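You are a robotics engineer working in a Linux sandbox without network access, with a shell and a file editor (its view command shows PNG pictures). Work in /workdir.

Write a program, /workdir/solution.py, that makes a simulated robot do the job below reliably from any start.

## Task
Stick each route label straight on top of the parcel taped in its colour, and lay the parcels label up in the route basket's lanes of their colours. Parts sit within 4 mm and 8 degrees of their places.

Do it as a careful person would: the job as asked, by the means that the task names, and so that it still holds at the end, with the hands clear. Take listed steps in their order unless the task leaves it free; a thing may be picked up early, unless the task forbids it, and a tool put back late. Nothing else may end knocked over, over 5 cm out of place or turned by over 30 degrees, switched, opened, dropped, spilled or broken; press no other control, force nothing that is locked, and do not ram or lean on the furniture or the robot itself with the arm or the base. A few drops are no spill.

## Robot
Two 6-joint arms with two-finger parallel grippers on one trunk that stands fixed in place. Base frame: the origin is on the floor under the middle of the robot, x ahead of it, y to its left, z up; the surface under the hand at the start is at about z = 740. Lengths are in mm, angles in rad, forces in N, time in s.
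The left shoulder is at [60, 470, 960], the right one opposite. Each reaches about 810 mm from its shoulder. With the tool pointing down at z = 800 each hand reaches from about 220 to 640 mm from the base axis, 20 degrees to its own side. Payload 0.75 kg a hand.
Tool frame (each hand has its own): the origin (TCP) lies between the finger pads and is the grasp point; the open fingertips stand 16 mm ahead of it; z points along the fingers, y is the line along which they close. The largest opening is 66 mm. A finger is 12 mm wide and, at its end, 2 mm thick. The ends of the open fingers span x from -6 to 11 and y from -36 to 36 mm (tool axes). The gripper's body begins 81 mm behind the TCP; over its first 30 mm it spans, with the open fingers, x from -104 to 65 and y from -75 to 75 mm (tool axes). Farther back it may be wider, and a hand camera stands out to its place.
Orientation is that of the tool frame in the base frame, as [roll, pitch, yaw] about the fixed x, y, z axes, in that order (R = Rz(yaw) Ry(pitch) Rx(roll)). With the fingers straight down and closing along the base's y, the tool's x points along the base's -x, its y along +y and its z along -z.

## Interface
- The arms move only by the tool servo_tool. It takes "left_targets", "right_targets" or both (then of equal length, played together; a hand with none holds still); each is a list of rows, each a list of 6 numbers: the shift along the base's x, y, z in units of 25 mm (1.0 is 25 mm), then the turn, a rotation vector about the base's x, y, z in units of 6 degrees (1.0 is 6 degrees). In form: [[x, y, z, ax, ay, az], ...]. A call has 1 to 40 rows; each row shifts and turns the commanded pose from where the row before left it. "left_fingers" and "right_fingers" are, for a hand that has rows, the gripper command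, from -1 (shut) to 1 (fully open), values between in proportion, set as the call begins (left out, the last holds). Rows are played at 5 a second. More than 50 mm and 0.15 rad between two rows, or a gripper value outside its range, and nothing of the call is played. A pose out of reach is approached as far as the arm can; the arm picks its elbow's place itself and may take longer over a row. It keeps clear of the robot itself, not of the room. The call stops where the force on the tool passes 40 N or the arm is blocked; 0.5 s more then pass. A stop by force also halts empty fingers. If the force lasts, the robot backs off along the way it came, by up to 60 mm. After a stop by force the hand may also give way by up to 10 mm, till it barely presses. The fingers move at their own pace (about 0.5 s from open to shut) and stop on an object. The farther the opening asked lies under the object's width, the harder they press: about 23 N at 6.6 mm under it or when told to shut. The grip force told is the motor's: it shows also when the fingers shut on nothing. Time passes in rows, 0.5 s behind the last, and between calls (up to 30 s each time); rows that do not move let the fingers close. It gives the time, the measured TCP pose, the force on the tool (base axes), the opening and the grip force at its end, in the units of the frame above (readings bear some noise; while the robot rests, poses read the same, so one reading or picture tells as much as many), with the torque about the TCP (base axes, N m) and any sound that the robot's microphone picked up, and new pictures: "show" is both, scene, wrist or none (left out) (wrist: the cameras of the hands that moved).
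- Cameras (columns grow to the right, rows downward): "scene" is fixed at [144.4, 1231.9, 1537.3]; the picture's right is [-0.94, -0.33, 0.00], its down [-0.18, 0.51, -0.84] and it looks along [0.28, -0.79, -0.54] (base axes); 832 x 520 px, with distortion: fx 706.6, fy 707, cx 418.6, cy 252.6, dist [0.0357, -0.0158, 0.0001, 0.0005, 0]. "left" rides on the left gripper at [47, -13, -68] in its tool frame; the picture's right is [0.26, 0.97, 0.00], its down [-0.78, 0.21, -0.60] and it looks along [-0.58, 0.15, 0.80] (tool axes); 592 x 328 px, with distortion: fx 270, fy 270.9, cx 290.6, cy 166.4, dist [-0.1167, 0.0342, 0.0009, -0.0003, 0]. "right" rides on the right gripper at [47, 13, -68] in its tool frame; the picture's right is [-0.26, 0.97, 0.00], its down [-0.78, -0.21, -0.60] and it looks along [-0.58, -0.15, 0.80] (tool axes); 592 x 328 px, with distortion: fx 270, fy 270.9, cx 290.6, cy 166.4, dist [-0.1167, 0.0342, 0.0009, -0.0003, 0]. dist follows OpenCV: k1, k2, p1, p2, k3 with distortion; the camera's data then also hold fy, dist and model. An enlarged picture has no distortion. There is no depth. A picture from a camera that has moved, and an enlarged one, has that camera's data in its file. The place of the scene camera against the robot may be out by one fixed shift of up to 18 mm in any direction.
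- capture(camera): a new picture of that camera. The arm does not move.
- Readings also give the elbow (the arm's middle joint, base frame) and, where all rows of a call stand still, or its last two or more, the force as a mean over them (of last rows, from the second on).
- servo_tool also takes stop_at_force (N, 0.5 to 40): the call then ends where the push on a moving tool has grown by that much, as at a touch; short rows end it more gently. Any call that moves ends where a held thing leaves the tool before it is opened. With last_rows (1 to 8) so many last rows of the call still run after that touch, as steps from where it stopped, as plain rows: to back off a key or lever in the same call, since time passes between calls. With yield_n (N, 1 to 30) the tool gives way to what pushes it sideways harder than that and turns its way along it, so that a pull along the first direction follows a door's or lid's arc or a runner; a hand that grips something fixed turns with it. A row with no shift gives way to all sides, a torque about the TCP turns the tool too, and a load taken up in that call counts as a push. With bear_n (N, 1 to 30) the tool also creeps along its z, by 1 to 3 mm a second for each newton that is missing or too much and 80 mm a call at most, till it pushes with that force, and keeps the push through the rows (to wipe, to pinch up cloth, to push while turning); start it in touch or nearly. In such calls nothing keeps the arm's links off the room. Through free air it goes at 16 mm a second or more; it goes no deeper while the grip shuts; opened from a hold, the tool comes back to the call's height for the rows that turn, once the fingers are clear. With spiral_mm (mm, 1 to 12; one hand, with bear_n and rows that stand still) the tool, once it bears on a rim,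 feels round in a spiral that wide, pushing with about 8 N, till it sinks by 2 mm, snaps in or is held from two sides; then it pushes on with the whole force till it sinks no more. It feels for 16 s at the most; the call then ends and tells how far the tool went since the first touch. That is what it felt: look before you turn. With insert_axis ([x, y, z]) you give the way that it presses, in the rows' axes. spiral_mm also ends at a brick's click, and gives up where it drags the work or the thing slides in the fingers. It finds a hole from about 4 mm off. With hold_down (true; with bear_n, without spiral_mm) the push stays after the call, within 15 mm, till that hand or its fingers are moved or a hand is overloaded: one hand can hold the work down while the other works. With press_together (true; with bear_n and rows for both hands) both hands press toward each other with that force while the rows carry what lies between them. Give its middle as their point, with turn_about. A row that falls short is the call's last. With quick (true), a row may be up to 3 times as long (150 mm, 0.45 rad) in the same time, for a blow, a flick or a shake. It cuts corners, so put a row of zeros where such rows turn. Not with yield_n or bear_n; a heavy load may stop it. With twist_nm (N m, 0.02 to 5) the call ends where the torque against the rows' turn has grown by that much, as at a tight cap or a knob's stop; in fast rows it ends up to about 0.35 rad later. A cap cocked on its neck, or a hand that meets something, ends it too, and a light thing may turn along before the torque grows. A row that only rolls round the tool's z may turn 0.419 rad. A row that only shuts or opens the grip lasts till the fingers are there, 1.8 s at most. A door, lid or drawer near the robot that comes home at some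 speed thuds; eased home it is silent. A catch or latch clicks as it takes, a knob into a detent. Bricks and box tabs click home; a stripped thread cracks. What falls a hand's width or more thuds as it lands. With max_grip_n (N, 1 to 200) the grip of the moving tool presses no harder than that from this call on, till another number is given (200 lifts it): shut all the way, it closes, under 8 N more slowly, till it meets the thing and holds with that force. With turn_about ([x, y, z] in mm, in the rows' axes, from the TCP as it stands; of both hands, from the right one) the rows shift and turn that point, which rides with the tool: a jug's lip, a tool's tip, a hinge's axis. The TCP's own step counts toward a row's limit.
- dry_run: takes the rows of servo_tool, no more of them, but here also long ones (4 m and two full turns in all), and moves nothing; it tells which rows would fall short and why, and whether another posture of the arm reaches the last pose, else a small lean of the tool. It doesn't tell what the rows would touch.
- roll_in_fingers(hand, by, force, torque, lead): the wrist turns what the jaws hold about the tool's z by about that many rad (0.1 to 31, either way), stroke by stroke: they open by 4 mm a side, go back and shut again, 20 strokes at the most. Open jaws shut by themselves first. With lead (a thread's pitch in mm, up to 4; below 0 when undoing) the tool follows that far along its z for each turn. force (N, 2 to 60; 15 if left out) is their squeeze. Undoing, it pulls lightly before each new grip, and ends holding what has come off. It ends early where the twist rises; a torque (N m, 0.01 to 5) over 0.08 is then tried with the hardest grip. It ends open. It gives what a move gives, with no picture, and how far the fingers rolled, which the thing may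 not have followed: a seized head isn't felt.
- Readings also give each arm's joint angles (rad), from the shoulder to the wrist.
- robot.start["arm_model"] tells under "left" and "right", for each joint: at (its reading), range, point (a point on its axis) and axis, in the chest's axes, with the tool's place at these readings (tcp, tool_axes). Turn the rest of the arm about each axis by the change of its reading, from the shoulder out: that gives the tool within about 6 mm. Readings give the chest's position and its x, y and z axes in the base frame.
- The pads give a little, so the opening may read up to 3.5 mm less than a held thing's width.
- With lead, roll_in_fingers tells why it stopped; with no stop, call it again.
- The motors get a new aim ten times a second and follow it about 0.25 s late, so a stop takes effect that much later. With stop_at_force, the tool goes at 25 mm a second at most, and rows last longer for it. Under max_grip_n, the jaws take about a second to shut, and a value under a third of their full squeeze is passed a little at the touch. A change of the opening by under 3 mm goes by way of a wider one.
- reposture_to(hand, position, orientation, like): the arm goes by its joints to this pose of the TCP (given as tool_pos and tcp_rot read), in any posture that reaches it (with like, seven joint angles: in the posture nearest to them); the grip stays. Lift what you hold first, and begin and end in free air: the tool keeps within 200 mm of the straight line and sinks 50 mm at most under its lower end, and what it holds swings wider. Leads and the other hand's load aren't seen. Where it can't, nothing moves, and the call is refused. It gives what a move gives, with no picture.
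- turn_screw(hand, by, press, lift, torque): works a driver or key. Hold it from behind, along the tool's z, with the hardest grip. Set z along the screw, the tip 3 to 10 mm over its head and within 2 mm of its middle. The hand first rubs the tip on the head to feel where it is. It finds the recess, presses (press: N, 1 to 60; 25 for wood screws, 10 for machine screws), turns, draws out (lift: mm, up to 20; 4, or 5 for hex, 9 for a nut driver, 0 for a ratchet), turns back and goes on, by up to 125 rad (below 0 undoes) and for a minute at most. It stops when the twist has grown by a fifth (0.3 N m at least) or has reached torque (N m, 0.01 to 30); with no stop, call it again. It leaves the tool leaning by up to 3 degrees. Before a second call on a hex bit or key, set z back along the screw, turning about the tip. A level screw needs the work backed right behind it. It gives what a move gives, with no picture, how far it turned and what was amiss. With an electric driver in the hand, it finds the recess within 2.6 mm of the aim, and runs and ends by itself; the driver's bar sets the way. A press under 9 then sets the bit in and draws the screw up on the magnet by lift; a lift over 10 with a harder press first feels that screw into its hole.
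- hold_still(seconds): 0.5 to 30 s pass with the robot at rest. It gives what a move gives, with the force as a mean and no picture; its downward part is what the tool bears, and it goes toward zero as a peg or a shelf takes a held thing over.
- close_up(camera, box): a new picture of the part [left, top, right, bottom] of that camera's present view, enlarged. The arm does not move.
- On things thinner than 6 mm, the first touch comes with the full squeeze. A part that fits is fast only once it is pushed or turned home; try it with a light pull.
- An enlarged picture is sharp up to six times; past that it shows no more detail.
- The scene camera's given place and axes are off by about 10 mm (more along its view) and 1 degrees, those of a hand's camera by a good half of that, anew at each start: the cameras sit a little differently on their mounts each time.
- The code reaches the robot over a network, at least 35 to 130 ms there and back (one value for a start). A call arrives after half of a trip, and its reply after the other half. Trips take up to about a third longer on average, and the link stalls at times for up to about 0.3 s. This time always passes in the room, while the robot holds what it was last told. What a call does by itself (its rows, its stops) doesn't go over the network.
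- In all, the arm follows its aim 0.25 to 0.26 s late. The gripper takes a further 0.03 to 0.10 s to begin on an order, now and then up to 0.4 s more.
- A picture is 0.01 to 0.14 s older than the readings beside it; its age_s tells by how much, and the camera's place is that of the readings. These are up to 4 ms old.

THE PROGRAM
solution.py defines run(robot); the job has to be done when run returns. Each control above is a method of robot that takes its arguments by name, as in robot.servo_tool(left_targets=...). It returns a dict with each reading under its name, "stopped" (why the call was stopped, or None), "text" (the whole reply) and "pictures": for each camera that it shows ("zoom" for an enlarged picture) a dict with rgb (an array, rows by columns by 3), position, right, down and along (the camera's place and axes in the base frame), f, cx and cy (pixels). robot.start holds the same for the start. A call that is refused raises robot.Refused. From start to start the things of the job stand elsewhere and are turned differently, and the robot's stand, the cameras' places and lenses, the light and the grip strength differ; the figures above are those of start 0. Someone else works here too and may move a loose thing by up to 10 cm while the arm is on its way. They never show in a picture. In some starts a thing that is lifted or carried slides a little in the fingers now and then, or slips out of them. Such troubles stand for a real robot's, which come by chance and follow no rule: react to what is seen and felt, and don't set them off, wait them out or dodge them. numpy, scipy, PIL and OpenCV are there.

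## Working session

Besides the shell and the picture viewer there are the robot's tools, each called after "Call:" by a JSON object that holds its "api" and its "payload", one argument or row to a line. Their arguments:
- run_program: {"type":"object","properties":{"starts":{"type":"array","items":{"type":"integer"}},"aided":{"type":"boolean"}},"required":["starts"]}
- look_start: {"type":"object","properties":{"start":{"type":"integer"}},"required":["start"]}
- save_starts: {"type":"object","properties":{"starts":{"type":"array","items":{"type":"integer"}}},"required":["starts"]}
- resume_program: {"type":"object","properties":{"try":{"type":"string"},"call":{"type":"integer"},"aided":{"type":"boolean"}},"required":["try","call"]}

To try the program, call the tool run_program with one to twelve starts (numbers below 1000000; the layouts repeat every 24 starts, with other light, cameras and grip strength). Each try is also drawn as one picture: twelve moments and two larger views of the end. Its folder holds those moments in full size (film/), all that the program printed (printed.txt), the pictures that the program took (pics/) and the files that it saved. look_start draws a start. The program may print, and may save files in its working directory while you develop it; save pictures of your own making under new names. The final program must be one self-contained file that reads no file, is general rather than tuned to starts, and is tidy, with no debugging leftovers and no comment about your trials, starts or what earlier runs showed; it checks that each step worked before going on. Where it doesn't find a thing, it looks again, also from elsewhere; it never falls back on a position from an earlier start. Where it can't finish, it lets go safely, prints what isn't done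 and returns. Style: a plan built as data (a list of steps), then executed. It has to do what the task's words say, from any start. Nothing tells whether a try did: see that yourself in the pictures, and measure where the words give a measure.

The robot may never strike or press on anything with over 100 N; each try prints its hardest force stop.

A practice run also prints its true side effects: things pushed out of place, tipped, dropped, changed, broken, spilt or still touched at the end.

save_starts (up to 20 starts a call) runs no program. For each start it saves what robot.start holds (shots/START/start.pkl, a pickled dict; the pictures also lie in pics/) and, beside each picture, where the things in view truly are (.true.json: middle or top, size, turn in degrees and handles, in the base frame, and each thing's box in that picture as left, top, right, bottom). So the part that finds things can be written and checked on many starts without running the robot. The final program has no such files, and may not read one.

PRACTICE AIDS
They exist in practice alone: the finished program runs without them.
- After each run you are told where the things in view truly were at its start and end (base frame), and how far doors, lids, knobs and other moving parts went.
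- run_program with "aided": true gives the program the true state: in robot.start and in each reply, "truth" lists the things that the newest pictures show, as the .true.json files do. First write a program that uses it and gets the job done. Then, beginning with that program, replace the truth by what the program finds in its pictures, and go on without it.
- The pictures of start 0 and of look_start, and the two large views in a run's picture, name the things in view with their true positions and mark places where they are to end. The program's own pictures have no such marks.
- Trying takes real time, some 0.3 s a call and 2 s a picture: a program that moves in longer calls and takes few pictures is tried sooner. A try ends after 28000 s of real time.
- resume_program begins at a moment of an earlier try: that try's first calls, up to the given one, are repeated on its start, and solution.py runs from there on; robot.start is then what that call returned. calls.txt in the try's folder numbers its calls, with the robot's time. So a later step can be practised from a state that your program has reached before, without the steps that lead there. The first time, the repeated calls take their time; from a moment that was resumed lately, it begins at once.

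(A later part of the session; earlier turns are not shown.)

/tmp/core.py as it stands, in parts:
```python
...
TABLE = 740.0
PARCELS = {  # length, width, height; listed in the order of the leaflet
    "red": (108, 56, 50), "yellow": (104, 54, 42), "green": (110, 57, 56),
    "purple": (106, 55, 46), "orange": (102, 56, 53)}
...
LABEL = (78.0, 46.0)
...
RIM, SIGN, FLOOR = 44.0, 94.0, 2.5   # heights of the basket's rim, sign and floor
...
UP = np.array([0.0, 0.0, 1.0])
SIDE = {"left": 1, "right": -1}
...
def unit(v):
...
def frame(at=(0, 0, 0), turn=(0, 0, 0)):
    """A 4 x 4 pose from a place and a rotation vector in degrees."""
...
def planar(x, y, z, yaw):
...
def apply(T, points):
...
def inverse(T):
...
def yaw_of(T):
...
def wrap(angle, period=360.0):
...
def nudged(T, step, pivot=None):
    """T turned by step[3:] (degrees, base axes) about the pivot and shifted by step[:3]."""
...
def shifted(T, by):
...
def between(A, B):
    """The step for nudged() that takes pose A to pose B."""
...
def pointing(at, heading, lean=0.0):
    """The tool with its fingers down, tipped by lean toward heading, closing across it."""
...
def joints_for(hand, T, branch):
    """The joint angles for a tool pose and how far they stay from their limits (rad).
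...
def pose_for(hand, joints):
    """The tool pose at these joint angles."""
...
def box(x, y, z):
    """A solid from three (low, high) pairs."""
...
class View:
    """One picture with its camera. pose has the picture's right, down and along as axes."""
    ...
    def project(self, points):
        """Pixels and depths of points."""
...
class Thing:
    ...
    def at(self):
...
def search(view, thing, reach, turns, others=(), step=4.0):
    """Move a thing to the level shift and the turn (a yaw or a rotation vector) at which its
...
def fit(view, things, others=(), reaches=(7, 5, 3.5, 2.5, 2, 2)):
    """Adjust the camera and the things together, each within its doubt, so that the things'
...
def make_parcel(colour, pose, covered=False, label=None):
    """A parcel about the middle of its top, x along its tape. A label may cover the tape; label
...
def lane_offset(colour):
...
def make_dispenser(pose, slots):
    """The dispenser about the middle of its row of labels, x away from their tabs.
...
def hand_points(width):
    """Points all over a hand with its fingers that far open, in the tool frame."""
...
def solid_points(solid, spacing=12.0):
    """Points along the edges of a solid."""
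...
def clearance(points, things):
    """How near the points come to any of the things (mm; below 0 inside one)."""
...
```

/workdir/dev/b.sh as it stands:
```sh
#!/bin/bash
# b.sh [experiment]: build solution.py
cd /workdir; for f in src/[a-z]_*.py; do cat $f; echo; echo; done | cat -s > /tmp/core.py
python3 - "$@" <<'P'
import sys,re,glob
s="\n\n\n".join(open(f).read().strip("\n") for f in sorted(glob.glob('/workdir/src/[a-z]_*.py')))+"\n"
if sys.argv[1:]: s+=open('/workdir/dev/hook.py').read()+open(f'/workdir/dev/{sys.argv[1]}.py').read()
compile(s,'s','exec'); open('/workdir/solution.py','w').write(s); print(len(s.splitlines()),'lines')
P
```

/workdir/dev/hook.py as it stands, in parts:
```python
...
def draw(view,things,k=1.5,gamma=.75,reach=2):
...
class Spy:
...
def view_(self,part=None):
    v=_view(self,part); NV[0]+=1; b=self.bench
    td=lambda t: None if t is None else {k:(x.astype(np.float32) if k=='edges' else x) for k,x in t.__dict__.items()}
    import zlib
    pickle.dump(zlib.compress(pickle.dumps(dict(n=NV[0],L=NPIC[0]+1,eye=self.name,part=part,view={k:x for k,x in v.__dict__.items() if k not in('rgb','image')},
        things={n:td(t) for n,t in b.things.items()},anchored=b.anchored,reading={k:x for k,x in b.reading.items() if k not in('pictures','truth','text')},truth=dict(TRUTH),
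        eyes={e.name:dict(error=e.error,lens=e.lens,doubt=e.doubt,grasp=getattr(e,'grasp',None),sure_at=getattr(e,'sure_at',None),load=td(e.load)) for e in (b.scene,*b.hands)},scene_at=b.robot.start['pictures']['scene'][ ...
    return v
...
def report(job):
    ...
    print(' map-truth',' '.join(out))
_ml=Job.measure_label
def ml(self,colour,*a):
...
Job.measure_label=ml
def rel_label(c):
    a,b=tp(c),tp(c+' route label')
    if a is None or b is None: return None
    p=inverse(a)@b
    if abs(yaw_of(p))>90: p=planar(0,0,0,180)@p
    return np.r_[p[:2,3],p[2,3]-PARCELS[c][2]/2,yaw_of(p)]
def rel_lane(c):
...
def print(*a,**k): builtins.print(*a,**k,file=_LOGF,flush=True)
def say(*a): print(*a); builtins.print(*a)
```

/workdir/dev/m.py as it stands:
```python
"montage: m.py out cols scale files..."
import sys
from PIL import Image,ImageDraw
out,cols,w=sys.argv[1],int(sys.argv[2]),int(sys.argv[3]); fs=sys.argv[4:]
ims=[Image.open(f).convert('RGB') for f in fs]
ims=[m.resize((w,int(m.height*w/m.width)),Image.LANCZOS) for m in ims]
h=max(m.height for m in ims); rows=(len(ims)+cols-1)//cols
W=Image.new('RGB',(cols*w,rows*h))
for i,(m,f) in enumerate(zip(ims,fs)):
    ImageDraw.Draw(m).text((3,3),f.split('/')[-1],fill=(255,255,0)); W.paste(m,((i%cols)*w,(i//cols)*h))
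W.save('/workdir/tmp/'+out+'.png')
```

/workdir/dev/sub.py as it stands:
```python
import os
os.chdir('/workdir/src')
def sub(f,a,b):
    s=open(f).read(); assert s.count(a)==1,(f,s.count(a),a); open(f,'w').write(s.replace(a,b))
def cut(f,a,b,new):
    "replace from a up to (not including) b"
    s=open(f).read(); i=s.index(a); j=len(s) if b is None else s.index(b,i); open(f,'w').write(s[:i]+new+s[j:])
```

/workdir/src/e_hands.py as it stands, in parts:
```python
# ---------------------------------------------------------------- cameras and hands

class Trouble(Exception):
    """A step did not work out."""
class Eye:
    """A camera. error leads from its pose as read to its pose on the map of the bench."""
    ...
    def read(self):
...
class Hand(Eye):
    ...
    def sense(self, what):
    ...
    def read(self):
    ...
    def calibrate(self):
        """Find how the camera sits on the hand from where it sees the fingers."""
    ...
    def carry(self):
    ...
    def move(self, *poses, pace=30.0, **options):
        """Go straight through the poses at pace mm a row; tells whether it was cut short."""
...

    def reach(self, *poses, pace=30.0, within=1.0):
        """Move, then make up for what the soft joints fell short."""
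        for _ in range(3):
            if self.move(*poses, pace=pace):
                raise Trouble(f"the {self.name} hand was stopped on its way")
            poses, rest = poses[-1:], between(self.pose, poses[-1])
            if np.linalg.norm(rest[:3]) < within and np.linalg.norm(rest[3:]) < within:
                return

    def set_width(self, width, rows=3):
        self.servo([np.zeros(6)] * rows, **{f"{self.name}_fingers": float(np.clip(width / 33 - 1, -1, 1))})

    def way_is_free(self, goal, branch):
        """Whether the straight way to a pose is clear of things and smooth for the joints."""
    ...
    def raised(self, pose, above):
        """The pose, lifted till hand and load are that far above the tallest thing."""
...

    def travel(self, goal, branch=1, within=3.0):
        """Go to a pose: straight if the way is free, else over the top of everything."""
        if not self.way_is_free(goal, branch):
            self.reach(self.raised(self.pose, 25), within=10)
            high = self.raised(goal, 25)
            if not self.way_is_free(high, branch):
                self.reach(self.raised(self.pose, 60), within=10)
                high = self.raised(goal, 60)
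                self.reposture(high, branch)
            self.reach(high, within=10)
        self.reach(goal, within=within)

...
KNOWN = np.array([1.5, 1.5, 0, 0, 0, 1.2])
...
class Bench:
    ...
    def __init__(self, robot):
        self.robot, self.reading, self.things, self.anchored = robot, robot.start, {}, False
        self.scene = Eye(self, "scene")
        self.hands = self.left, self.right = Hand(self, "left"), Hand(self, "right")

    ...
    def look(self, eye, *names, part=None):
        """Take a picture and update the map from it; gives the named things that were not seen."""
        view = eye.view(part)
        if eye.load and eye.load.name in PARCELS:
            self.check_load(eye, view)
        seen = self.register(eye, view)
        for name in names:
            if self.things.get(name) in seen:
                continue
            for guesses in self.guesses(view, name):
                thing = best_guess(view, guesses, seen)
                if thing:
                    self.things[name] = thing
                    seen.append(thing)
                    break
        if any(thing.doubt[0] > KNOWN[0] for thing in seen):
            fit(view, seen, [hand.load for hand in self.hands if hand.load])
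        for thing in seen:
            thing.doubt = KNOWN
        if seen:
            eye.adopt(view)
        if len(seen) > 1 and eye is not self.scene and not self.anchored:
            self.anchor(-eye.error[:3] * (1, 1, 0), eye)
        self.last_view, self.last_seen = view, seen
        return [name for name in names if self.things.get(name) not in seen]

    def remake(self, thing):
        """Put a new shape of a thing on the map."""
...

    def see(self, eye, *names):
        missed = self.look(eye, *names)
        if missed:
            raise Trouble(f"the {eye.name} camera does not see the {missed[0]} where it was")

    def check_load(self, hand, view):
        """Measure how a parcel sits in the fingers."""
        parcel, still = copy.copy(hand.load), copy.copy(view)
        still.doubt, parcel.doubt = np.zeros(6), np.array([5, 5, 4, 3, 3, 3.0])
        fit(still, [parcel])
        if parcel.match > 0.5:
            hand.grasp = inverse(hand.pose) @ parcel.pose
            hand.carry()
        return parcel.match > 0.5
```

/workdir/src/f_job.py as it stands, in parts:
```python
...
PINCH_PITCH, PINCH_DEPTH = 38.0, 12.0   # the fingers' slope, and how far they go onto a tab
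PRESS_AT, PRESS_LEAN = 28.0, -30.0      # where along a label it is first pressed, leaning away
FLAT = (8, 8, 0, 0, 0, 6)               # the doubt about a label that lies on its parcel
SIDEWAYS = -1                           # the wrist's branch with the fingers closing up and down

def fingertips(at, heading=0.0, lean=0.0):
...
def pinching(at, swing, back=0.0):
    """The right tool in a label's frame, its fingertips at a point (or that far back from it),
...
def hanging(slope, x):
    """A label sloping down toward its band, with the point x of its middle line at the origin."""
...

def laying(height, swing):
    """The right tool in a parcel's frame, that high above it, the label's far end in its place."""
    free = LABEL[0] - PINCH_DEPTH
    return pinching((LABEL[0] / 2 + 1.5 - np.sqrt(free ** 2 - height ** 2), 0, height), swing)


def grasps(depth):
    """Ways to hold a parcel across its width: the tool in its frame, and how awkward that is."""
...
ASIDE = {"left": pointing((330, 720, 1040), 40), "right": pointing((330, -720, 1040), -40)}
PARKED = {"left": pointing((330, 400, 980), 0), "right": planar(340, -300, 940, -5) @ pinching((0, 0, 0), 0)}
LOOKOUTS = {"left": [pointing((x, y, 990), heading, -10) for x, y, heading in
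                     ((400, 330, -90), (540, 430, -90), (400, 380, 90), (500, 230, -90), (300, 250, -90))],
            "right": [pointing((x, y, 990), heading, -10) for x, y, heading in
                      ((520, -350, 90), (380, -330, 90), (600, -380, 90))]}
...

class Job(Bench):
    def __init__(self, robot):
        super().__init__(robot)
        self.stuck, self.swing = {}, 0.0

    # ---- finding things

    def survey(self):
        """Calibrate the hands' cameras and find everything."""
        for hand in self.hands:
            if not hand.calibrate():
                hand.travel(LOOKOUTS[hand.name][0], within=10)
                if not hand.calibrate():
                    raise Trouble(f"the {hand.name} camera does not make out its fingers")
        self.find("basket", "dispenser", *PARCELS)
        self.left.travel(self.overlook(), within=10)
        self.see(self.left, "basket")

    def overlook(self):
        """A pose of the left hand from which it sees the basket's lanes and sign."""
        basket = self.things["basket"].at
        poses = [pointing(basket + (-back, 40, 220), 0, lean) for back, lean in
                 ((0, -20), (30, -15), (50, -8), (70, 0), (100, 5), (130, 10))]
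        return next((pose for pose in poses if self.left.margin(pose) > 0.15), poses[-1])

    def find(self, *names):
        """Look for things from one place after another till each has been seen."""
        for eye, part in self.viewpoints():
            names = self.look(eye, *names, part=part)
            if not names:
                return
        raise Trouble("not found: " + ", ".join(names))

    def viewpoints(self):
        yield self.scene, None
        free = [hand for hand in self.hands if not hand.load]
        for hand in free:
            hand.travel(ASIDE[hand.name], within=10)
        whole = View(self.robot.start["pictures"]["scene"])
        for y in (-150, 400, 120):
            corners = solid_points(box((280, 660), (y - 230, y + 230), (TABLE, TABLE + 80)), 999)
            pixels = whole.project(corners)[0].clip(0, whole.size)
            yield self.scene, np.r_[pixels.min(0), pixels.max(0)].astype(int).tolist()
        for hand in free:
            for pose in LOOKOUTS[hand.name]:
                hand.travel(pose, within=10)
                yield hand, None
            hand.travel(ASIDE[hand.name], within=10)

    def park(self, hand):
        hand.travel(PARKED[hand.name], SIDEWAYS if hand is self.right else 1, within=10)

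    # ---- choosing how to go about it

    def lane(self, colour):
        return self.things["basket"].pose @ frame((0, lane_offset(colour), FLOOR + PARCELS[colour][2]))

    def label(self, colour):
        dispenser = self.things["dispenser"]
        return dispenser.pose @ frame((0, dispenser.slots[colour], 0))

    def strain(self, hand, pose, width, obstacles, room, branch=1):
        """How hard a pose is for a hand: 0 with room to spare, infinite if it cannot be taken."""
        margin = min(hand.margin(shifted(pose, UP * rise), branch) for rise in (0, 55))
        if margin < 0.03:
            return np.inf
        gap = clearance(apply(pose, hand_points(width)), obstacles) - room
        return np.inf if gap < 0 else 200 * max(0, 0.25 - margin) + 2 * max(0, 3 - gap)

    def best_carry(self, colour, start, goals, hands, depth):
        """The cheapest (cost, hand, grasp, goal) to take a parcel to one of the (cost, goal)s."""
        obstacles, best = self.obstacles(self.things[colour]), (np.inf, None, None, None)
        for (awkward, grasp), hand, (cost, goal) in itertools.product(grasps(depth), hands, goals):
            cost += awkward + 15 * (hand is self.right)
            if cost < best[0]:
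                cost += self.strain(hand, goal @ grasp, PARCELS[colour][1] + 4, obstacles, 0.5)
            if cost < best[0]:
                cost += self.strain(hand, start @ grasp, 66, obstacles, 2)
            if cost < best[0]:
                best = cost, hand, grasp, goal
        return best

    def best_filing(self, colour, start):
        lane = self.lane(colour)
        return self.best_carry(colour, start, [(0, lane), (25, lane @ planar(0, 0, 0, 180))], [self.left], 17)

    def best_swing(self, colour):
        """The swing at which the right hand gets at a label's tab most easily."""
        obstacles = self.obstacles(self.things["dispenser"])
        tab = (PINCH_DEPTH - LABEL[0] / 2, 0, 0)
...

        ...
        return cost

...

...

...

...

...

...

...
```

Call:
{"api": "run_program", "payload": {
  "starts": [3],
  "aided": true
}}

```text
start 3: the program ran to its end; ended at 24 s after 29 calls; force stops 0; side effects: none; picture: runs/022_start3/film.png
truly, at the start (base frame, mm): route basket middle [527.0, 320.0, 787.0], turned -82.0 degrees; red-taped parcel middle [344.0, 17.0, 765.0], turned -123.0 degrees; red route label middle [469.0, -34.0, 815.0], turned -87.0 degrees; yellow-taped parcel middle [336.0, 549.0, 761.0], turned 6.0 degrees; yellow route label middle [477.0, -217.0, 815.0], turned -87.0 degrees; green-taped parcel middle [367.0, -155.0, 768.0], turned -17.0 degrees; green route label middle [466.0, 27.0, 815.0], turned -87.0 degrees; purple-taped parcel middle [361.0, 333.0, 763.0], turned -168.0 degrees; purple route label middle [474.0, -156.0, 815.0], turned -87.0 degrees; orange-taped parcel middle [353.0, 196.0, 766.0], turned -150.0 degrees; orange route label middle [472.0, -95.0, 815.0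], turned -87.0 degrees; label dispenser middle [507.0, -94.0, 777.0], turned -87.0 degrees
truly, at the end (base frame, mm): route basket middle [527.0, 320.0, 787.0], turned -82.0 degrees; red-taped parcel middle [344.0, 17.0, 765.0], turned -123.0 degrees; red route label middle [469.0, -34.0, 815.0], turned -87.0 degrees; yellow-taped parcel middle [336.0, 549.0, 761.0], turned 6.0 degrees; yellow route label middle [477.0, -217.0, 815.0], turned -87.0 degrees; green-taped parcel middle [367.0, -155.0, 768.0], turned -17.0 degrees; green route label middle [466.0, 27.0, 815.0], turned -87.0 degrees; purple-taped parcel middle [361.0, 333.0, 763.0], turned -168.0 degrees; purple route label middle [474.0, -156.0, 815.0], turned -87.0 degrees; orange-taped parcel middle [353.0, 196.0, 766.0], turned -150.0 degrees; orange route label middle [472.0, -95.0, 815.0], turned -87.0 degrees; label dispenser middle [507.0, -94.0, 777.0], turned -87.0 degrees
```

```bash
cd /workdir/runs; d=$(ls -d 0* | tail -1); echo $d; cut -c1-120 $d/log.txt
```

```text
022_start3
30 [21.6 27.7 14.  27.1 18.5 28. ]
33 [23.4 30.5 17.5 28.8 21.2 40.5]
36 [23.9 34.1 17.9 40.6 23.5 39. ]
39 [26.9 35.6 21.1 42.  27.9 39.8]
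42 [29.3 41.8 29.  43.7 35.2 46.2]
45 [35.1 42.6 31.  43.1 34.8 50.1]
48 [37.4 46.  30.6 46.  36.7 54.1]
42 [37.9 47.  33.3 45.9 36.4 53.4]
36 [37.4 46.9 32.6 39.3 29.7 52.8]
30 [31.  46.9 31.7 33.9 24.6 45.6]
27 [29.4 45.4 27.2 29.  20.2 42.5]
24 [24.7 43.9 27.  28.  22.2 38.2]
21 [21.7 37.3 16.9 24.5 14.5 32.7]
18 [18.8 36.5 19.3 19.2 14.8 26.2]
15 [17.2 32.1 14.7 16.8 10.3 26. ]
12 [13.4 31.  12.8 14.6 10.1 26. ]
9 [12.3 27.1 13.4 11.3  7.2 20. ]
6 [ 8.2 24.   9.5  7.7  3.  19.8]
22 [11.1 24.6 11.5 17.6 15.  25.3]
25 [12.9 23.8  9.2 29.3 12.1 27.3]
28 [16.2 29.3 16.7 29.6 21.5 26.9]
31 [19.9 30.9 18.5 31.5 23.1 26.5]
34 [23.1 34.9 21.9 32.6 26.3 32.5]
37 [26.9 35.6 23.1 32.9 25.5 34. ]
40 [27.9 38.8 25.3 36.9 29.9 36.3]
40 [28.2 39.1 26.1 36.9 30.  36.7]
40 [28.3 39.2 26.5 36.9 30.1 36.9]
40 [28.6 39.3 26.4 36.9 29.8 37. ]
```

```bash
cd /workdir; python3 - <<'P'
exec(open('dev/sub.py').read())
cut('e_hands.py','    def reach(self','    def set_width','''    def reach(self, *poses, pace=30.0, within=2.0):
        """Move, then make up for what the soft joints fell short."""
        for _ in range(3):
            stopped = self.move(*poses, pace=pace)
            poses, rest = poses[-1:], between(self.pose, poses[-1])
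            if stopped or (pace < 20 and np.linalg.norm(rest[:3]) > 10):
                raise Trouble(f"the {self.name} hand was held up on its way")
            if np.linalg.norm(rest[:3]) < within and np.linalg.norm(rest[3:]) < within:
                return

    def rise(self, height, pace=12.0):
        self.move(shifted(self.pose, UP * height), pace=pace)

''')
cut('e_hands.py','    def travel(self','# ------','''    def travel(self, goal, branch=1, within=4.0):
        """Go to a pose: straight if the way is free, else over the top of everything."""
        if not self.way_is_free(goal, branch):
            self.clear(25)
            high = self.raised(goal, 25)
            if not self.way_is_free(high, branch):
                self.clear(60)
                high = self.raised(goal, 60)
                self.reposture(high, branch)
            if np.linalg.norm(between(self.pose, goal)) > 15:
                self.reach(high, within=15)
        self.reach(goal, within=within)

    def clear(self, above):
        """Rise till hand and load are that far above the tallest thing."""
        height = self.raised(self.pose, above)[2, 3] - self.pose[2, 3]
        if height > 5:
            self.rise(height, pace=20)

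    def reposture(self, pose, branch, splits=2):
        """Go to a pose by the joints, in stages if the robot finds no direct way."""
        joints = joints_for(self.name, nudged(pose, -self.error), branch)[0]
        if joints is None:
            raise Trouble(f"a place is out of the {self.name} hand's reach")
        goal, turning = pose_for(self.name, joints), np.sign(joints - self.joints)
        try:
            self.bench.reading = self.robot.reposture_to(
                hand=self.name, position=goal[:3, 3].tolist(), like=joints.tolist(),
                orientation=Rotation.from_matrix(goal[:3, :3]).as_euler("xyz").tolist())
        except self.robot.Refused:
            if not splits:
                raise
            middle = (joints + self.joints) / 2
            self.reposture(self.raised(pose_for(self.name, middle), 80), np.sign(middle[5]), splits - 1)
            self.reposture(pose, branch, splits - 1)
        self.turning = turning
        self.carry()


''')
cut('f_job.py','class Job(Bench):',None,'''class Job(Bench):
    def __init__(self, robot):
        super().__init__(robot)
        self.stuck, self.swing, self.known_bench = {}, 0.0, None

    # ---- finding things

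    def survey(self):
        """Calibrate the hands' cameras and find everything."""
        for hand in self.hands:
            if not hand.calibrate():
                hand.travel(LOOKOUTS[hand.name][0], within=10)
                if not hand.calibrate():
                    raise Trouble(f"the {hand.name} camera does not make out its fingers")
        self.find("basket", "dispenser", *PARCELS)
        self.left.travel(self.overlook(), within=10)
        self.see(self.left, "basket")
        corners = np.vstack([apply(thing.pose, solid_points(solid, 999))
                             for thing in self.things.values() for solid in thing.solids])
        self.known_bench = cv2.convexHull(corners[:, :2].astype(np.float32))

    def overlook(self):
        """A pose of the left hand from which it sees the basket's lanes and sign."""
        basket = self.things["basket"].at
        poses = [pointing(basket + (-back, 40, 220), 0, lean) for back, lean in
                 ((0, -20), (30, -15), (50, -8), (70, 0), (100, 5), (130, 10))]
        return next((pose for pose in poses if self.left.margin(pose) > 0.15), poses[-1])

    def find(self, *names):
        """Look for things from one place after another till each has been seen."""
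        for eye, part in self.viewpoints():
            names = self.look(eye, *names, part=part)
            if not names:
                return
        raise Trouble("not found: " + ", ".join(names))

    def viewpoints(self):
        yield self.scene, None
        free = [hand for hand in self.hands if not hand.load]
        for hand in free:
            hand.travel(ASIDE[hand.name], within=10)
        whole = View(self.robot.start["pictures"]["scene"])
        for y in (-150, 400, 120):
            corners = solid_points(box((280, 660), (y - 230, y + 230), (TABLE, TABLE + 80)), 999)
            pixels = whole.project(corners)[0].clip(0, whole.size)
            yield self.scene, np.r_[pixels.min(0), pixels.max(0)].astype(int).tolist()
        for hand in free:
            hand.set_width(66, 1)
            for pose in LOOKOUTS[hand.name]:
                hand.travel(pose, within=10)
                yield hand, None
            hand.travel(ASIDE[hand.name], within=10)

    def park(self, hand):
        """Take a hand out of the other one's way."""
        if SIDE[hand.name] * hand.pose[1, 3] < 280:
            hand.travel(PARKED[hand.name], SIDEWAYS if hand is self.right else 1, within=15)

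    def recover(self):
        """After trouble, lift both hands clear and look for whatever has been missed."""
        for hand in self.hands:
            if hand.load and hand.load.name in PARCELS and hand.width < 35:
                self.missing.add(hand.load.name)
                hand.load = None
            hand.clear(25)
            if not hand.load:
                hand.set_width(66, 1)
        if self.missing:
            self.find(*self.missing)

    # ---- choosing how to go about it

    def lane(self, colour):
        return self.things["basket"].pose @ frame((0, lane_offset(colour), FLOOR + PARCELS[colour][2]))

    def label(self, colour):
        dispenser = self.things["dispenser"]
        return dispenser.pose @ frame((0, dispenser.slots[colour], 0))

    def strain(self, hand, pose, width, obstacles, room, branch=1):
        """How hard a pose is for a hand: 0 with room to spare, infinite if it cannot be taken."""
        margin = min(hand.margin(shifted(pose, UP * rise), branch) for rise in (0, 55))
        if margin < 0.03:
            return np.inf
        gap = clearance(apply(pose, hand_points(width)), obstacles) - room
        return np.inf if gap < 0 else 200 * max(0, 0.25 - margin) + 2 * max(0, 3 - gap)

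    def best_carry(self, colour, start, goals, hands, depth, opening=66):
        """The cheapest (cost, hand, grasp, goal) to take a parcel to one of the (cost, goal)s."""
        obstacles, best = self.obstacles(self.things[colour]), (np.inf, None, None, None)
        for (awkward, grasp), hand, (cost, goal) in itertools.product(grasps(depth), hands, goals):
            cost += awkward + 15 * (hand is self.right)
            if cost < best[0]:
                cost += self.strain(hand, start @ grasp, opening, obstacles, 2 * (opening == 66))
            if cost < best[0]:
                cost += self.strain(hand, goal @ grasp, PARCELS[colour][1] + 4, obstacles, 0.5)
            if cost < best[0]:
                best = cost, hand, grasp, goal
        return best

    def best_fetch(self, colour, goal):
        return self.best_carry(colour, self.things[colour].pose, [(0, goal), (0, goal @ ABOUT)],
                               [hand for hand in self.hands if not hand.load], 22)

    def best_filing(self, colour, start, opening=66):
        lane = self.lane(colour)
        return self.best_carry(colour, start, [(0, lane), (25, lane @ ABOUT)], [self.left], 17, opening)

    def best_swing(self, colour):
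        """The swing at which the right hand gets at a label's tab most easily."""
        if colour not in self.things["dispenser"].slots:
            return self.swing
        obstacles = self.obstacles(self.things["dispenser"])
        tab = (PINCH_DEPTH - LABEL[0] / 2, 0, 0)
        return min((0, 10, 20, 30, -10, -20, 40), key=lambda swing: abs(swing) + self.strain(
            self.right, self.label(colour) @ pinching(tab, swing), 0, obstacles, 2, SIDEWAYS))

    def station_cost(self, colour, pose, swing):
        """How hard it is for both hands to label a parcel that stands at a pose."""
        parcel = self.things[colour]
        obstacles = self.obstacles(parcel)
        gap = clearance(apply(pose, solid_points(parcel.solids[0])), obstacles)
        cost = np.inf if gap < 12 else max(0, 30 - gap)
        for hand, tool, width, branch in (
                (self.right, laying(8, swing), 8, SIDEWAYS), (self.left, fingertips((-35, 0, 0)), 0, 1),
                (self.left, fingertips((PRESS_AT, 0, 0), 0, PRESS_LEAN), 0, 1)):
            if cost < np.inf:
                cost += self.strain(hand, pose @ tool, width, obstacles, 5, branch)
        return cost

    def best_station(self, colour):
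        """The cheapest (cost, pose) for labelling a parcel: where it stands, or a free place
        among the things, which is sure to be on the bench."""
        parcel, swing = self.things[colour], self.best_swing(colour)
        poses = [parcel.pose, parcel.pose @ ABOUT]
        places = [(x, y) for x in range(280, 520, 20) for y in range(-60, 280, 20)
                  if cv2.pointPolygonTest(self.known_bench, (x, y), True) > 40]
        poses += [planar(x, y, parcel.at[2], yaw) for x, y in places for yaw in range(0, 106, 15)]
        costs = [self.station_cost(colour, pose, swing) + 0.15 * abs(wrap(yaw_of(pose) - 35))
                 + 12 * (k > 1) for k, pose in enumerate(poses)]
        best = np.inf, None
        for k in np.argsort(costs)[:8]:
            if costs[k] < best[0]:
                cost = costs[k] + 0.3 * self.best_filing(colour, poses[k])[0]
                if k > 1:
                    cost += 0.3 * self.best_fetch(colour, poses[k])[0]
                best = min(best, (cost, poses[k]), key=lambda entry: entry[0])
        return best

    def order(self):
        """The colours, low parcels first, so that the fingers have room beside those in the
        lanes, but each only once there is room to label it."""
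        ahead, order = copy.copy(self), []
        ahead.things = dict(self.things)
        while len(order) < len(PARCELS):
            waiting = sorted((c for c in PARCELS if c not in order), key=lambda c: PARCELS[c][2])
            best = np.inf, waiting[0]
            for rank, colour in enumerate(waiting):
                if 15 * (rank + 1) < best[0]:
                    best = min(best, (ahead.best_station(colour)[0] + 15 * rank, colour), key=lambda e: e[0])
            order.append(best[1])
            ahead.things[best[1]] = make_parcel(best[1], self.lane(best[1]))
        return order

    # ---- moving parcels

    def pick(self, hand, colour, grasp, opening=66):
        """Grip a parcel and lift it."""
        def gripping(height):
            return shifted(self.things[colour].pose @ grasp, UP * height)

        hand.set_width(66, 1)
        hand.travel(shifted(gripping(75), 25 * unit(gripping(0)[:3, 0] * (1, 1, 0))), within=8)
        self.see(hand, colour)
        hand.set_width(opening, 1)
        for _ in range(3):
            hand.travel(gripping(32), within=3)
            self.see(hand, colour)
            if np.abs(between(hand.pose, gripping(0))[[0, 1, 5]]).max() < 5:
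                break
        hand.reach(gripping(27), gripping(0), pace=10, within=3)
        hand.set_width(0)
        if abs(hand.width - PARCELS[colour][1]) > 6:
            hand.set_width(opening)
            raise Trouble(f"the fingers missed the {colour} parcel")
        hand.load = self.things[colour]
        hand.grasp = inverse(hand.pose) @ hand.load.pose
        hand.rise(30)
        self.feel_load(hand)

    def feel_load(self, hand):
        if hand.width < 35:
            raise Trouble(f"the {hand.load.name} parcel slipped out")

    def put(self, hand, goal, *landmarks):
        """Set the held parcel down at goal(), let go and rise."""
        def holding(height):
            return shifted(goal() @ inverse(hand.grasp), UP * height)

        colour = hand.load.name
        hand.travel(holding(66))
        self.feel_load(hand)
        self.see(hand, *landmarks)
        for height in (52, 22, 6, 6, 6):
            hand.reach(holding(height), pace=12)
            self.feel_load(hand)
            self.look(hand)
            if height < 10 and np.linalg.norm(between(hand.pose, holding(0))[[0, 1, 5]]) < 1.6:
                break
        hand.move(holding(-2), pace=3)
        hand.load.pose, hand.load.doubt = planar(*hand.load.at[:2], goal()[2, 3], yaw_of(hand.load.pose)), 2 * KNOWN
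        hand.load = None
        hand.set_width(PARCELS[colour][1] + 5)
        hand.move(shifted(hand.pose, UP * 55), pace=10)
        hand.set_width(66)
        self.see(hand, colour)

    def fetch(self, colour):
        """Bring a parcel to a place where both hands can work on it."""
        _, station = self.best_station(colour)
        if station is None:
            raise Trouble(f"there is no room to label the {colour} parcel")
        if not any(np.allclose(station, self.things[colour].pose @ end) for end in (np.eye(4), ABOUT)):
            _, hand, grasp, goal = self.best_fetch(colour, station)
            self.park(self.left if hand is self.right else self.right)
            self.pick(hand, colour, grasp)
            self.put(hand, lambda: goal)
        parcel = self.things[colour]
        if abs(wrap(yaw_of(parcel.pose) - yaw_of(station))) > 90:
            parcel.pose = parcel.pose @ ABOUT

    # ---- labelling

    def peel(self, colour):
        """Pinch a label's tab and peel it off the dispenser."""
        def at_tab(back):
            return self.label(colour) @ pinching((PINCH_DEPTH - LABEL[0] / 2, 0, 0), swing, back)

        hand, swing = self.right, self.best_swing(colour)
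        self.park(self.left)
        hand.set_width(33, 1)
        hand.travel(at_tab(70), SIDEWAYS)
        self.see(hand, "dispenser")
        for back in (25, 0, 0):
            hand.reach(at_tab(back), pace=10)
            self.see(hand, "dispenser")
            if np.linalg.norm(between(hand.pose, at_tab(0))[:3]) < 2.5:
                break
        hand.set_width(0)
        hand.rise(72, pace=8)
        dispenser, self.swing = self.things["dispenser"], swing
        self.remake(make_dispenser(dispenser.pose, {c: y for c, y in dispenser.slots.items() if c != colour}))
        hand.load = make_label(colour, np.eye(4))
        hand.grasp = inverse(pinching((0, 0, 0), swing)) @ hanging(PINCH_PITCH + 3, PINCH_DEPTH - LABEL[0] / 2)
        hand.carry()

    def measure_label(self, colour, guess, doubt, flat_from=-LABEL[0] / 2):
        """The pose of a label in the frame of its parcel, seen from the left hand."""
        self.see(self.left, colour)
        view, parcel = self.last_view, self.things[colour]
        label = make_label(colour, parcel.pose @ guess, flat_from)
        search(view, label, 20, np.arange(-12, 13, 4), step=2)
        label.doubt, view.doubt = np.array(doubt, float), np.zeros(6)
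        fit(view, [label], reaches=(5, 3.5, 3.5, 2.5, 2, 1.5, 1.5))
        if label.match < 0.5:
            raise Trouble(f"the {colour} label is not to be seen at its parcel")
        return inverse(parcel.pose) @ label.pose

    def on(self, colour, pose):
        return self.things[colour].pose @ pose

    def hover(self, colour, gap, slope=PINCH_PITCH + 3):
        """The right tool, with the label's far end that far above its place."""
        return self.on(colour, hovering(gap, slope)) @ inverse(self.right.grasp)

    def aim(self, colour):
        """Hold the label's far end just above its place, under the left hand's camera;
        gives the label's slope."""
        left, right = self.left, self.right
        self.park(left)
        right.travel(shifted(self.hover(colour, 45), -30 * self.things[colour].pose[:3, 0]), SIDEWAYS, within=8)
        self.see(right, colour)
        right.reach(self.hover(colour, 20), pace=15, within=4)
        self.remake(make_parcel(colour, self.things[colour].pose, covered=True))
        left.set_width(66, 1)
        left.travel(self.on(colour, fingertips((50, 0, 70), 0, PRESS_LEAN)), within=8)
        self.see(left, colour)
        left.reach(self.on(colour, fingertips((PRESS_AT, 0, 38), 0, PRESS_LEAN)), pace=15, within=4)
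        for attempt in range(10):
            guess = inverse(self.things[colour].pose) @ right.pose @ right.grasp
            place = self.measure_label(colour, guess, (10, 10, 8, 4, 4, 4))
            right.grasp = inverse(right.pose) @ self.on(colour, place)
            slope = np.degrees(np.arcsin(-place[2, 0]))
            miss = between(place, hovering(7, slope))
            print('      end',apply(place,(39,0,0)),'slope',round(slope,1),'miss',miss)
            if (np.abs(miss) < np.array([1.3, 1.3, 3.5, 2, 2, 1.5]) * (1 + attempt / 8)).all():
                return slope
            right.move(self.hover(colour, 7, slope), pace=4)
        raise Trouble(f"the {colour} label does not come to its place")

    def stick(self, colour):
        """Bring the label's far end down in its place, lay it, press it on and let go."""
        left, right = self.left, self.right
        slope = self.aim(colour)
        start, axes = self.hover(colour, 0, slope), self.things[colour].pose[:3, :3]
        angles = np.radians(np.linspace(slope, 10, 7))
        arc = (LABEL[0] - PINCH_DEPTH) * np.c_[-np.cos(angles), 0 * angles, np.sin(angles)]
        right.move(*(shifted(start, axes @ (point - arc[0])) for point in arc), pace=3)
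        self.measure_label(colour, np.eye(4), (6,6,1,3,3,3), 15)
        left.set_width(0)
        left.reach(self.on(colour, fingertips((PRESS_AT, 0, 12), 0, PRESS_LEAN)), pace=8, within=3)
        left.move(self.on(colour, fingertips((PRESS_AT, 0, -4), 0, PRESS_LEAN)), pace=3)
        print('press force',left.sense('wrist_force'),between(left.pose,self.on(colour,fingertips((PRESS_AT, 0, 0), 0, PRESS_LEAN))))
        right.load = None
        right.set_width(8)
        right.move(*(shifted(right.pose, axes @ way) for way in ((-12, 0, 0), (-30, 0, 4))), pace=4)
        right.move(shifted(right.pose, axes @ (-40, 0, 40)))
        left.rise(50)
        self.park(right)

    def smooth(self, colour):
        """Dab the label down from end to end, along its middle and along its sides."""
        left, place = self.left, np.eye(4)
        for opening in (0, 26, None):
            left.set_width(66, 1)
            left.travel(self.on(colour, fingertips((-12, 0, 45))))
            place = self.measure_label(colour, place, FLAT, -LABEL[0] / 2 if opening is None else 0)
            self.remake(make_parcel(colour, self.things[colour].pose, True, place))
            if opening is not None:
                left.set_width(opening)
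                dabs = [self.on(colour, place) @ fingertips((x, 0, z))
                        for x in np.linspace(30, -35, 7) for z in (14, 14, 4, -4, -4, 14, 14)]
                left.reach(dabs[0], pace=15, within=3)
                left.move(*dabs)
        self.stuck[colour] = place

    # ---- filing

    def off_lane(self, colour):
        """How far a parcel lies from the middle of its lane (mm, mm, degrees)."""
        pose = inverse(self.lane(colour)) @ self.things[colour].pose
        return np.abs([pose[0, 3], pose[1, 3], wrap(yaw_of(pose), 180)])

    def file(self, colour):
        """Lay a labelled parcel in the middle of its lane."""
        for _ in range(3):
            off = self.off_lane(colour)
            if (off < (2.6, 2.6, 4)).all():
                return
            opening = PARCELS[colour][1] + 6 if off.max() < 20 else 66
            _, hand, grasp, goal = self.best_filing(colour, self.things[colour].pose, opening)
            if hand is None:
                raise Trouble(f"the {colour} lane is out of reach")
            way = inverse(self.lane(colour)) @ goal
            self.pick(hand, colour, grasp, opening)
            self.put(hand, lambda: self.lane(colour) @ way, "basket")
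''')
sub('f_job.py','''def laying(height, swing):''','''def hovering(gap, slope):
    """A sloping label in its parcel's frame, the far end that far above its place."""
    return frame((LABEL[0] / 2 + 0.5, 0, gap)) @ hanging(slope, LABEL[0] / 2)


def laying(height, swing):''')
sub('f_job.py','''SIDEWAYS = -1 ''','''ABOUT = planar(0, 0, 0, 180)            # a parcel end for end
SIDEWAYS = -1 ''')
sub('e_hands.py','''        self.scene = Eye(self, "scene")''','''        self.missing, self.last_view = set(), None
        self.scene = Eye(self, "scene")''')
sub('e_hands.py','''        self.last_view, self.last_seen = view, seen
''','''        self.last_view, self.last_seen = view, seen
        self.missing = (self.missing | set(names)) - {thing.name for thing in seen}
''')
cut('e_hands.py','    def see(self, eye','    def check_load','''    def see(self, eye, *names):
        """Look, and make sure that these things are about where the map has them."""
        before = [self.things[name].pose for name in names]
        anchored, missed = self.anchored, self.look(eye, *names)
        if missed:
            raise Trouble(f"the {eye.name} camera does not see the {missed[0]} where it was")
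        for name, pose in zip(names, before):
            if anchored and np.linalg.norm(between(pose, self.things[name].pose)) > 18:
                raise Trouble(f"the {name} has been moved")

''')
h=open('../dev/hook.py').read()
i=h.index('_ml=Job.measure_label'); j=h.index('def rel_label')
h=h[:i]+'''_ml=Job.measure_label; _mk=make_label; LAST=[None]
def make_label(*a,**k): LAST[0]=_mk(*a,**k); return LAST[0]
def ml(self,colour,*a):
    LAST[0]=None
    try:
        p=_ml(self,colour,*a); print(f'   label on parcel {p[:2,3]} {yaw_of(p):.1f} m{LAST[0].found}/{LAST[0].sought}',end=' '); return p
    finally:
        if LAST[0] is not None: cv2.imwrite(f'L{NPIC[0]:03d}_label.jpg',draw(self.last_view,[LAST[0],self.things[colour]])[...,::-1])
        print('true',rel_label(colour))
Job.measure_label=ml
'''+h[j:]
h=h.replace("scene_at=b.robot","job={k:getattr(b,k) for k in ('stuck','swing','known_bench','missing')},scene_at=b.robot")
h+='''
def traced(name):
    f=getattr(Job,name)
    def g(self,*a):
        print('==',name,*a,'t',self.reading['time'],'c',self.robot.n,'wall',round(time.time()-T0))
        try: r=f(self,*a)
        except Exception as e: print('!!',name,*a,repr(e),'' if isinstance(e,Trouble) else traceback.format_exc()); TROUBLES.append(f'{name} {a} L{NPIC[0]}: {e}'[:150]); raise
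        if name=='file': print('RESULT',a[0],'label',rel_label(a[0]),'lane',rel_lane(a[0]),'own',self.off_lane(a[0]))
        if name=='survey': report(self)
        if name=='order': print(r)
        return r
    g.__name__=name; g.__doc__=f.__doc__; setattr(Job,name,g)
T0=time.time(); TROUBLES=[]
for _n in ('survey','order','fetch','peel','stick','smooth','file','recover','inspect','let_go','retire'):
    if hasattr(Job,_n): traced(_n)
'''
open('../dev/hook.py','w').write(h)
open('g_run.py','w').write('''# ---------------------------------------------------------------- the plan

ATTEMPTS = 4
PER_PARCEL = ("fetch", "peel", "stick", "smooth", "file")


def attempt(job, step, *arguments):
    """Do a step, trying again after trouble; gives the last trouble if it never works."""
    failure = None
    for _ in range(ATTEMPTS):
        try:
            if failure:
                job.recover()
            getattr(job, step)(*arguments)
            return None
        except (Trouble, job.robot.Refused) as trouble:
            failure = str(trouble)
    return failure


def run(robot):
    job, undone = Job(robot), {}
    failure = attempt(job, "survey")
    if failure:
        print("Nothing is done:", failure)
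        return
    plan = [(step, colour) for colour in job.order() for step in PER_PARCEL]
    for step, colour in plan:
        failure = colour not in undone and attempt(job, step, colour)
        if failure:
            undone[colour] = f"{step}: {failure}"
            break
    for colour, reason in undone.items():
        print(f"The {colour} parcel is not done ({reason}).")
''')
P
cat > dev/x5.py <<'P'
_run=run
def run(robot):
    try: _run(Spy(robot))
    except Exception: print(traceback.format_exc()); say(traceback.format_exc()[-400:])
    for t in TROUBLES[:6]: say(t)
    say('wall',round(time.time()-T0),*[f'{c[:3]} {rel_label(c)} {rel_lane(c)}' for c in PARCELS])
P
dev/b.sh x5
```

```text
1548 lines
```

Call:
{"api": "run_program", "payload": {
  "starts": [3],
  "aided": true
}}

```text
start 3: the program ran to its end; ended at 177 s after 109 calls; force stops 0; side effects: red parcel is still touched; picture: runs/023_start3/film.png
truly, at the start (base frame, mm): route basket middle [527.0, 320.0, 787.0], turned -82.0 degrees; red-taped parcel middle [344.0, 17.0, 765.0], turned -123.0 degrees; red route label middle [469.0, -34.0, 815.0], turned -87.0 degrees; yellow-taped parcel middle [336.0, 549.0, 761.0], turned 6.0 degrees; yellow route label middle [477.0, -217.0, 815.0], turned -87.0 degrees; green-taped parcel middle [367.0, -155.0, 768.0], turned -17.0 degrees; green route label middle [466.0, 27.0, 815.0], turned -87.0 degrees; purple-taped parcel middle [361.0, 333.0, 763.0], turned -168.0 degrees; purple route label middle [474.0, -156.0, 815.0], turned -87.0 degrees; orange-taped parcel middle [353.0, 196.0, 766.0], turned -150.0 degrees; orange route label middle [472.0, -95.0, 815.0], turned -87.0 degrees; label dispenser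 middle [507.0, -94.0, 777.0], turned -87.0 degrees
truly, at the end (base frame, mm): route basket middle [527.0, 320.0, 787.0], turned -82.0 degrees; red-taped parcel middle [494.0, 470.0, 885.0], turned 97.0 degrees; red route label middle [494.0, 470.0, 910.0], turned -84.0 degrees; yellow-taped parcel middle [336.0, 549.0, 761.0], turned 6.0 degrees; yellow route label middle [477.0, -217.0, 815.0], turned -88.0 degrees; green-taped parcel middle [367.0, -155.0, 768.0], turned -17.0 degrees; green route label middle [467.0, 27.0, 815.0], turned -88.0 degrees; purple-taped parcel middle [361.0, 333.0, 763.0], turned -168.0 degrees; purple route label middle [475.0, -156.0, 815.0], turned -88.0 degrees; orange-taped parcel middle [353.0, 196.0, 766.0], turned -150.0 degrees; orange route label middle [472.0, -95.0, 815.0], turned -88.0 degrees; plaster box middle [505.0, 680.0, 751.0], turned 5.0 degrees; hand cream box middle [355.0, 680.0, 753.0], turned -5.0 degrees; label dispenser middle [507.0, -94.0, 777.0], turned -88.0 degrees; leaflet middle [771.0, 263.0, 873.0], turned -94.0 degrees; brown folding box inner wall middle [430.0, 786.0, 741.0], turned to -0.0 degrees (shut 90.0, open 0.0)
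truly, parts that move: brown folding box inner wall turns from 90 (shut) to 0 (open) degrees: -0 at the start, -0 to -0 on the way, -0 at the end; brown folding box left front ear turns from 90 (shut) to 0 (open) degrees: -0 at the start, -0 to -0 on the way, -0 at the end; brown folding box wall top turns from 90 (shut) to 0 (open) degrees: -0 at the start, -0 to -0 on the way, -0 at the end
file ('red',) L24: the left camera does not see the basket where it was
fetch ('yellow',) L25: there is no room to label the yellow parcel
fetch ('yellow',) L25: there is no room to label the yellow parcel
fetch ('yellow',) L25: there is no room to label the yellow parcel
fetch ('yellow',) L25: there is no room to label the yellow parcel
wall 185 red [-0.  0.  0. -1.] [-11.8   5.1 120.  179. ] yel [776.5  60.2  33.   86. ] [-157.3  179.4    0.    88. ] gre [203.3 -42.4  19.  -71. ] [-224.6 -448.1    0.    65. ] pur [502.    9.8  29.   80. ] [-162.6  110.     0.   -86. ] ora [311.5 -42.4  22.5  62. ] [-189.6   49.4   -0.5  -68. ]
```

```bash
cd /workdir/runs; d=$(ls -d 0* | tail -1); echo $d; grep -v '^ L' $d/log.txt | cut -c1-160 | head -90
```

```text
023_start3
== survey t 0.0 c 0 wall 0
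 map-truth bas(-6,9,0.8) red(1,5,0.9) yel(-11,7,0.9) gre(4,6,1.1) pur(-7,6,0.9) ora(-3,6,1.0) dis(2,8,0.7)
== order t 16.8 c 8 wall 15
['red', 'yellow', 'purple', 'orange', 'green']
== fetch red t 16.8 c 8 wall 30
== peel red t 66.0 c 39 wall 67
== stick red t 84.1 c 51 wall 82
   label on parcel [10.8 -3.6] 0.5 m50/61 true [11.1 -2.7 42.   0. ]
      end [40.4 -3.3 18.8] slope 40.7 miss [ -0.9   3.6 -11.8   0.4   0.   -0.9]
   label on parcel [10.1 -0.3] -0.9 m57/63 true [10.3  0.  30.  -1. ]
      end [39.6 -0.7  6.5] slope 40.8 miss [-0.1  0.3  0.5  0.  -0.   0.9]
   label on parcel [-1.8 -0.5] -0.1 m46/46 true [ 0.9 -0.5  8.   0. ]
press force [-3.8, 4.6, 9.7] [ 0.8  1.1 -3.2  0.3 -0.2 -0. ]
== smooth red t 112.9 c 72 wall 113
   label on parcel [-1.  -0.2] -0.7 m54/54 true [-1.4 -0.4 -0.  -0. ]
   label on parcel [-0.9 -0.4] -0.3 m54/54 true [-1.4 -0.4 -0.  -0. ]
   label on parcel [-0.9 -0.5] -0.2 m82/82 true [-1.4 -0.4 -0.  -0. ]
== file red t 149.4 c 90 wall 142
!! file red Trouble('the left camera does not see the basket where it was') 
== recover t 163.9 c 103 wall 163
== file red t 168.1 c 106 wall 168
RESULT red label [-0.1 -1.   0.   0. ] lane [-12.7   6.3 118.  179. ] own [0.1 2.2 0.6]
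== fetch yellow t 168.1 c 106 wall 168
!! fetch yellow Trouble('there is no room to label the yellow parcel') 
== recover t 168.1 c 106 wall 170
== fetch yellow t 171.4 c 107 wall 173
!! fetch yellow Trouble('there is no room to label the yellow parcel') 
== recover t 171.4 c 107 wall 175
== fetch yellow t 174.3 c 108 wall 178
!! fetch yellow Trouble('there is no room to label the yellow parcel') 
== recover t 174.3 c 108 wall 180
== fetch yellow t 177.0 c 109 wall 183
!! fetch yellow Trouble('there is no room to label the yellow parcel') 
The yellow parcel is not done (fetch: there is no room to label the yellow parcel).
file ('red',) L24: the left camera does not see the basket where it was
fetch ('yellow',) L25: there is no room to label the yellow parcel
fetch ('yellow',) L25: there is no room to label the yellow parcel
fetch ('yellow',) L25: there is no room to label the yellow parcel
fetch ('yellow',) L25: there is no room to label the yellow parcel
wall 185 red [-0.  0.  0. -1.] [-11.8   5.1 120.  179. ] yel [776.5  60.2  33.   86. ] [-157.3  179.4    0.    88. ] gre [203.3 -42.4  19.  -71. ] [-224.6 -448.
```

```bash
cd /workdir/runs/023_start3; grep -A1 '^ L2[0-5]' log.txt | grep '^ L'| cut -c1-200; python3 ../../dev/m.py a 2 750 L021_label.jpg L022_left.jpg L023_left.jpg L024_left.jpg
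```

```text
 L20 c82 left missed [] err [-1.9  0.2 -1.5  2.3  0.  -0.1] bas:29/38~0.76 red:136/136~1.00 dis:16/27~0.54
 L21 c90 left missed [] err [-1.4 -0.1 -2.   2.3 -0.  -0. ] bas:30/38~0.79 red:139/139~1.00 dis:21/33~0.58
 L22 c93 left missed [] err [-1.4 -0.8 -1.3  2.4  0.1  0.1] bas:45/55~0.90 red:146/146~1.00 ora:30/51~0.55 dis:26/40~0.65
 L23 c96 left missed [] err [-2.5 -0.1 -1.5  2.5 -0.1  0. ] red:125/125~1.00 ora:23/36~0.59 dis:12/21~0.54
 L24 c103 left missed ['basket'] err [-2.5 -0.1 -1.5  2.5 -0.1  0. ] bas:0/44~0.00
 L25 c106 scene missed [] err [ -4.5 -11.5   0.6   0.5   0.4  -0.1] bas:361/368~0.99 yel:72/119~0.60 gre:74/74~1.00 pur:112/120~0.64 ora:104/125~0.69 dis:233/261~0.82
```

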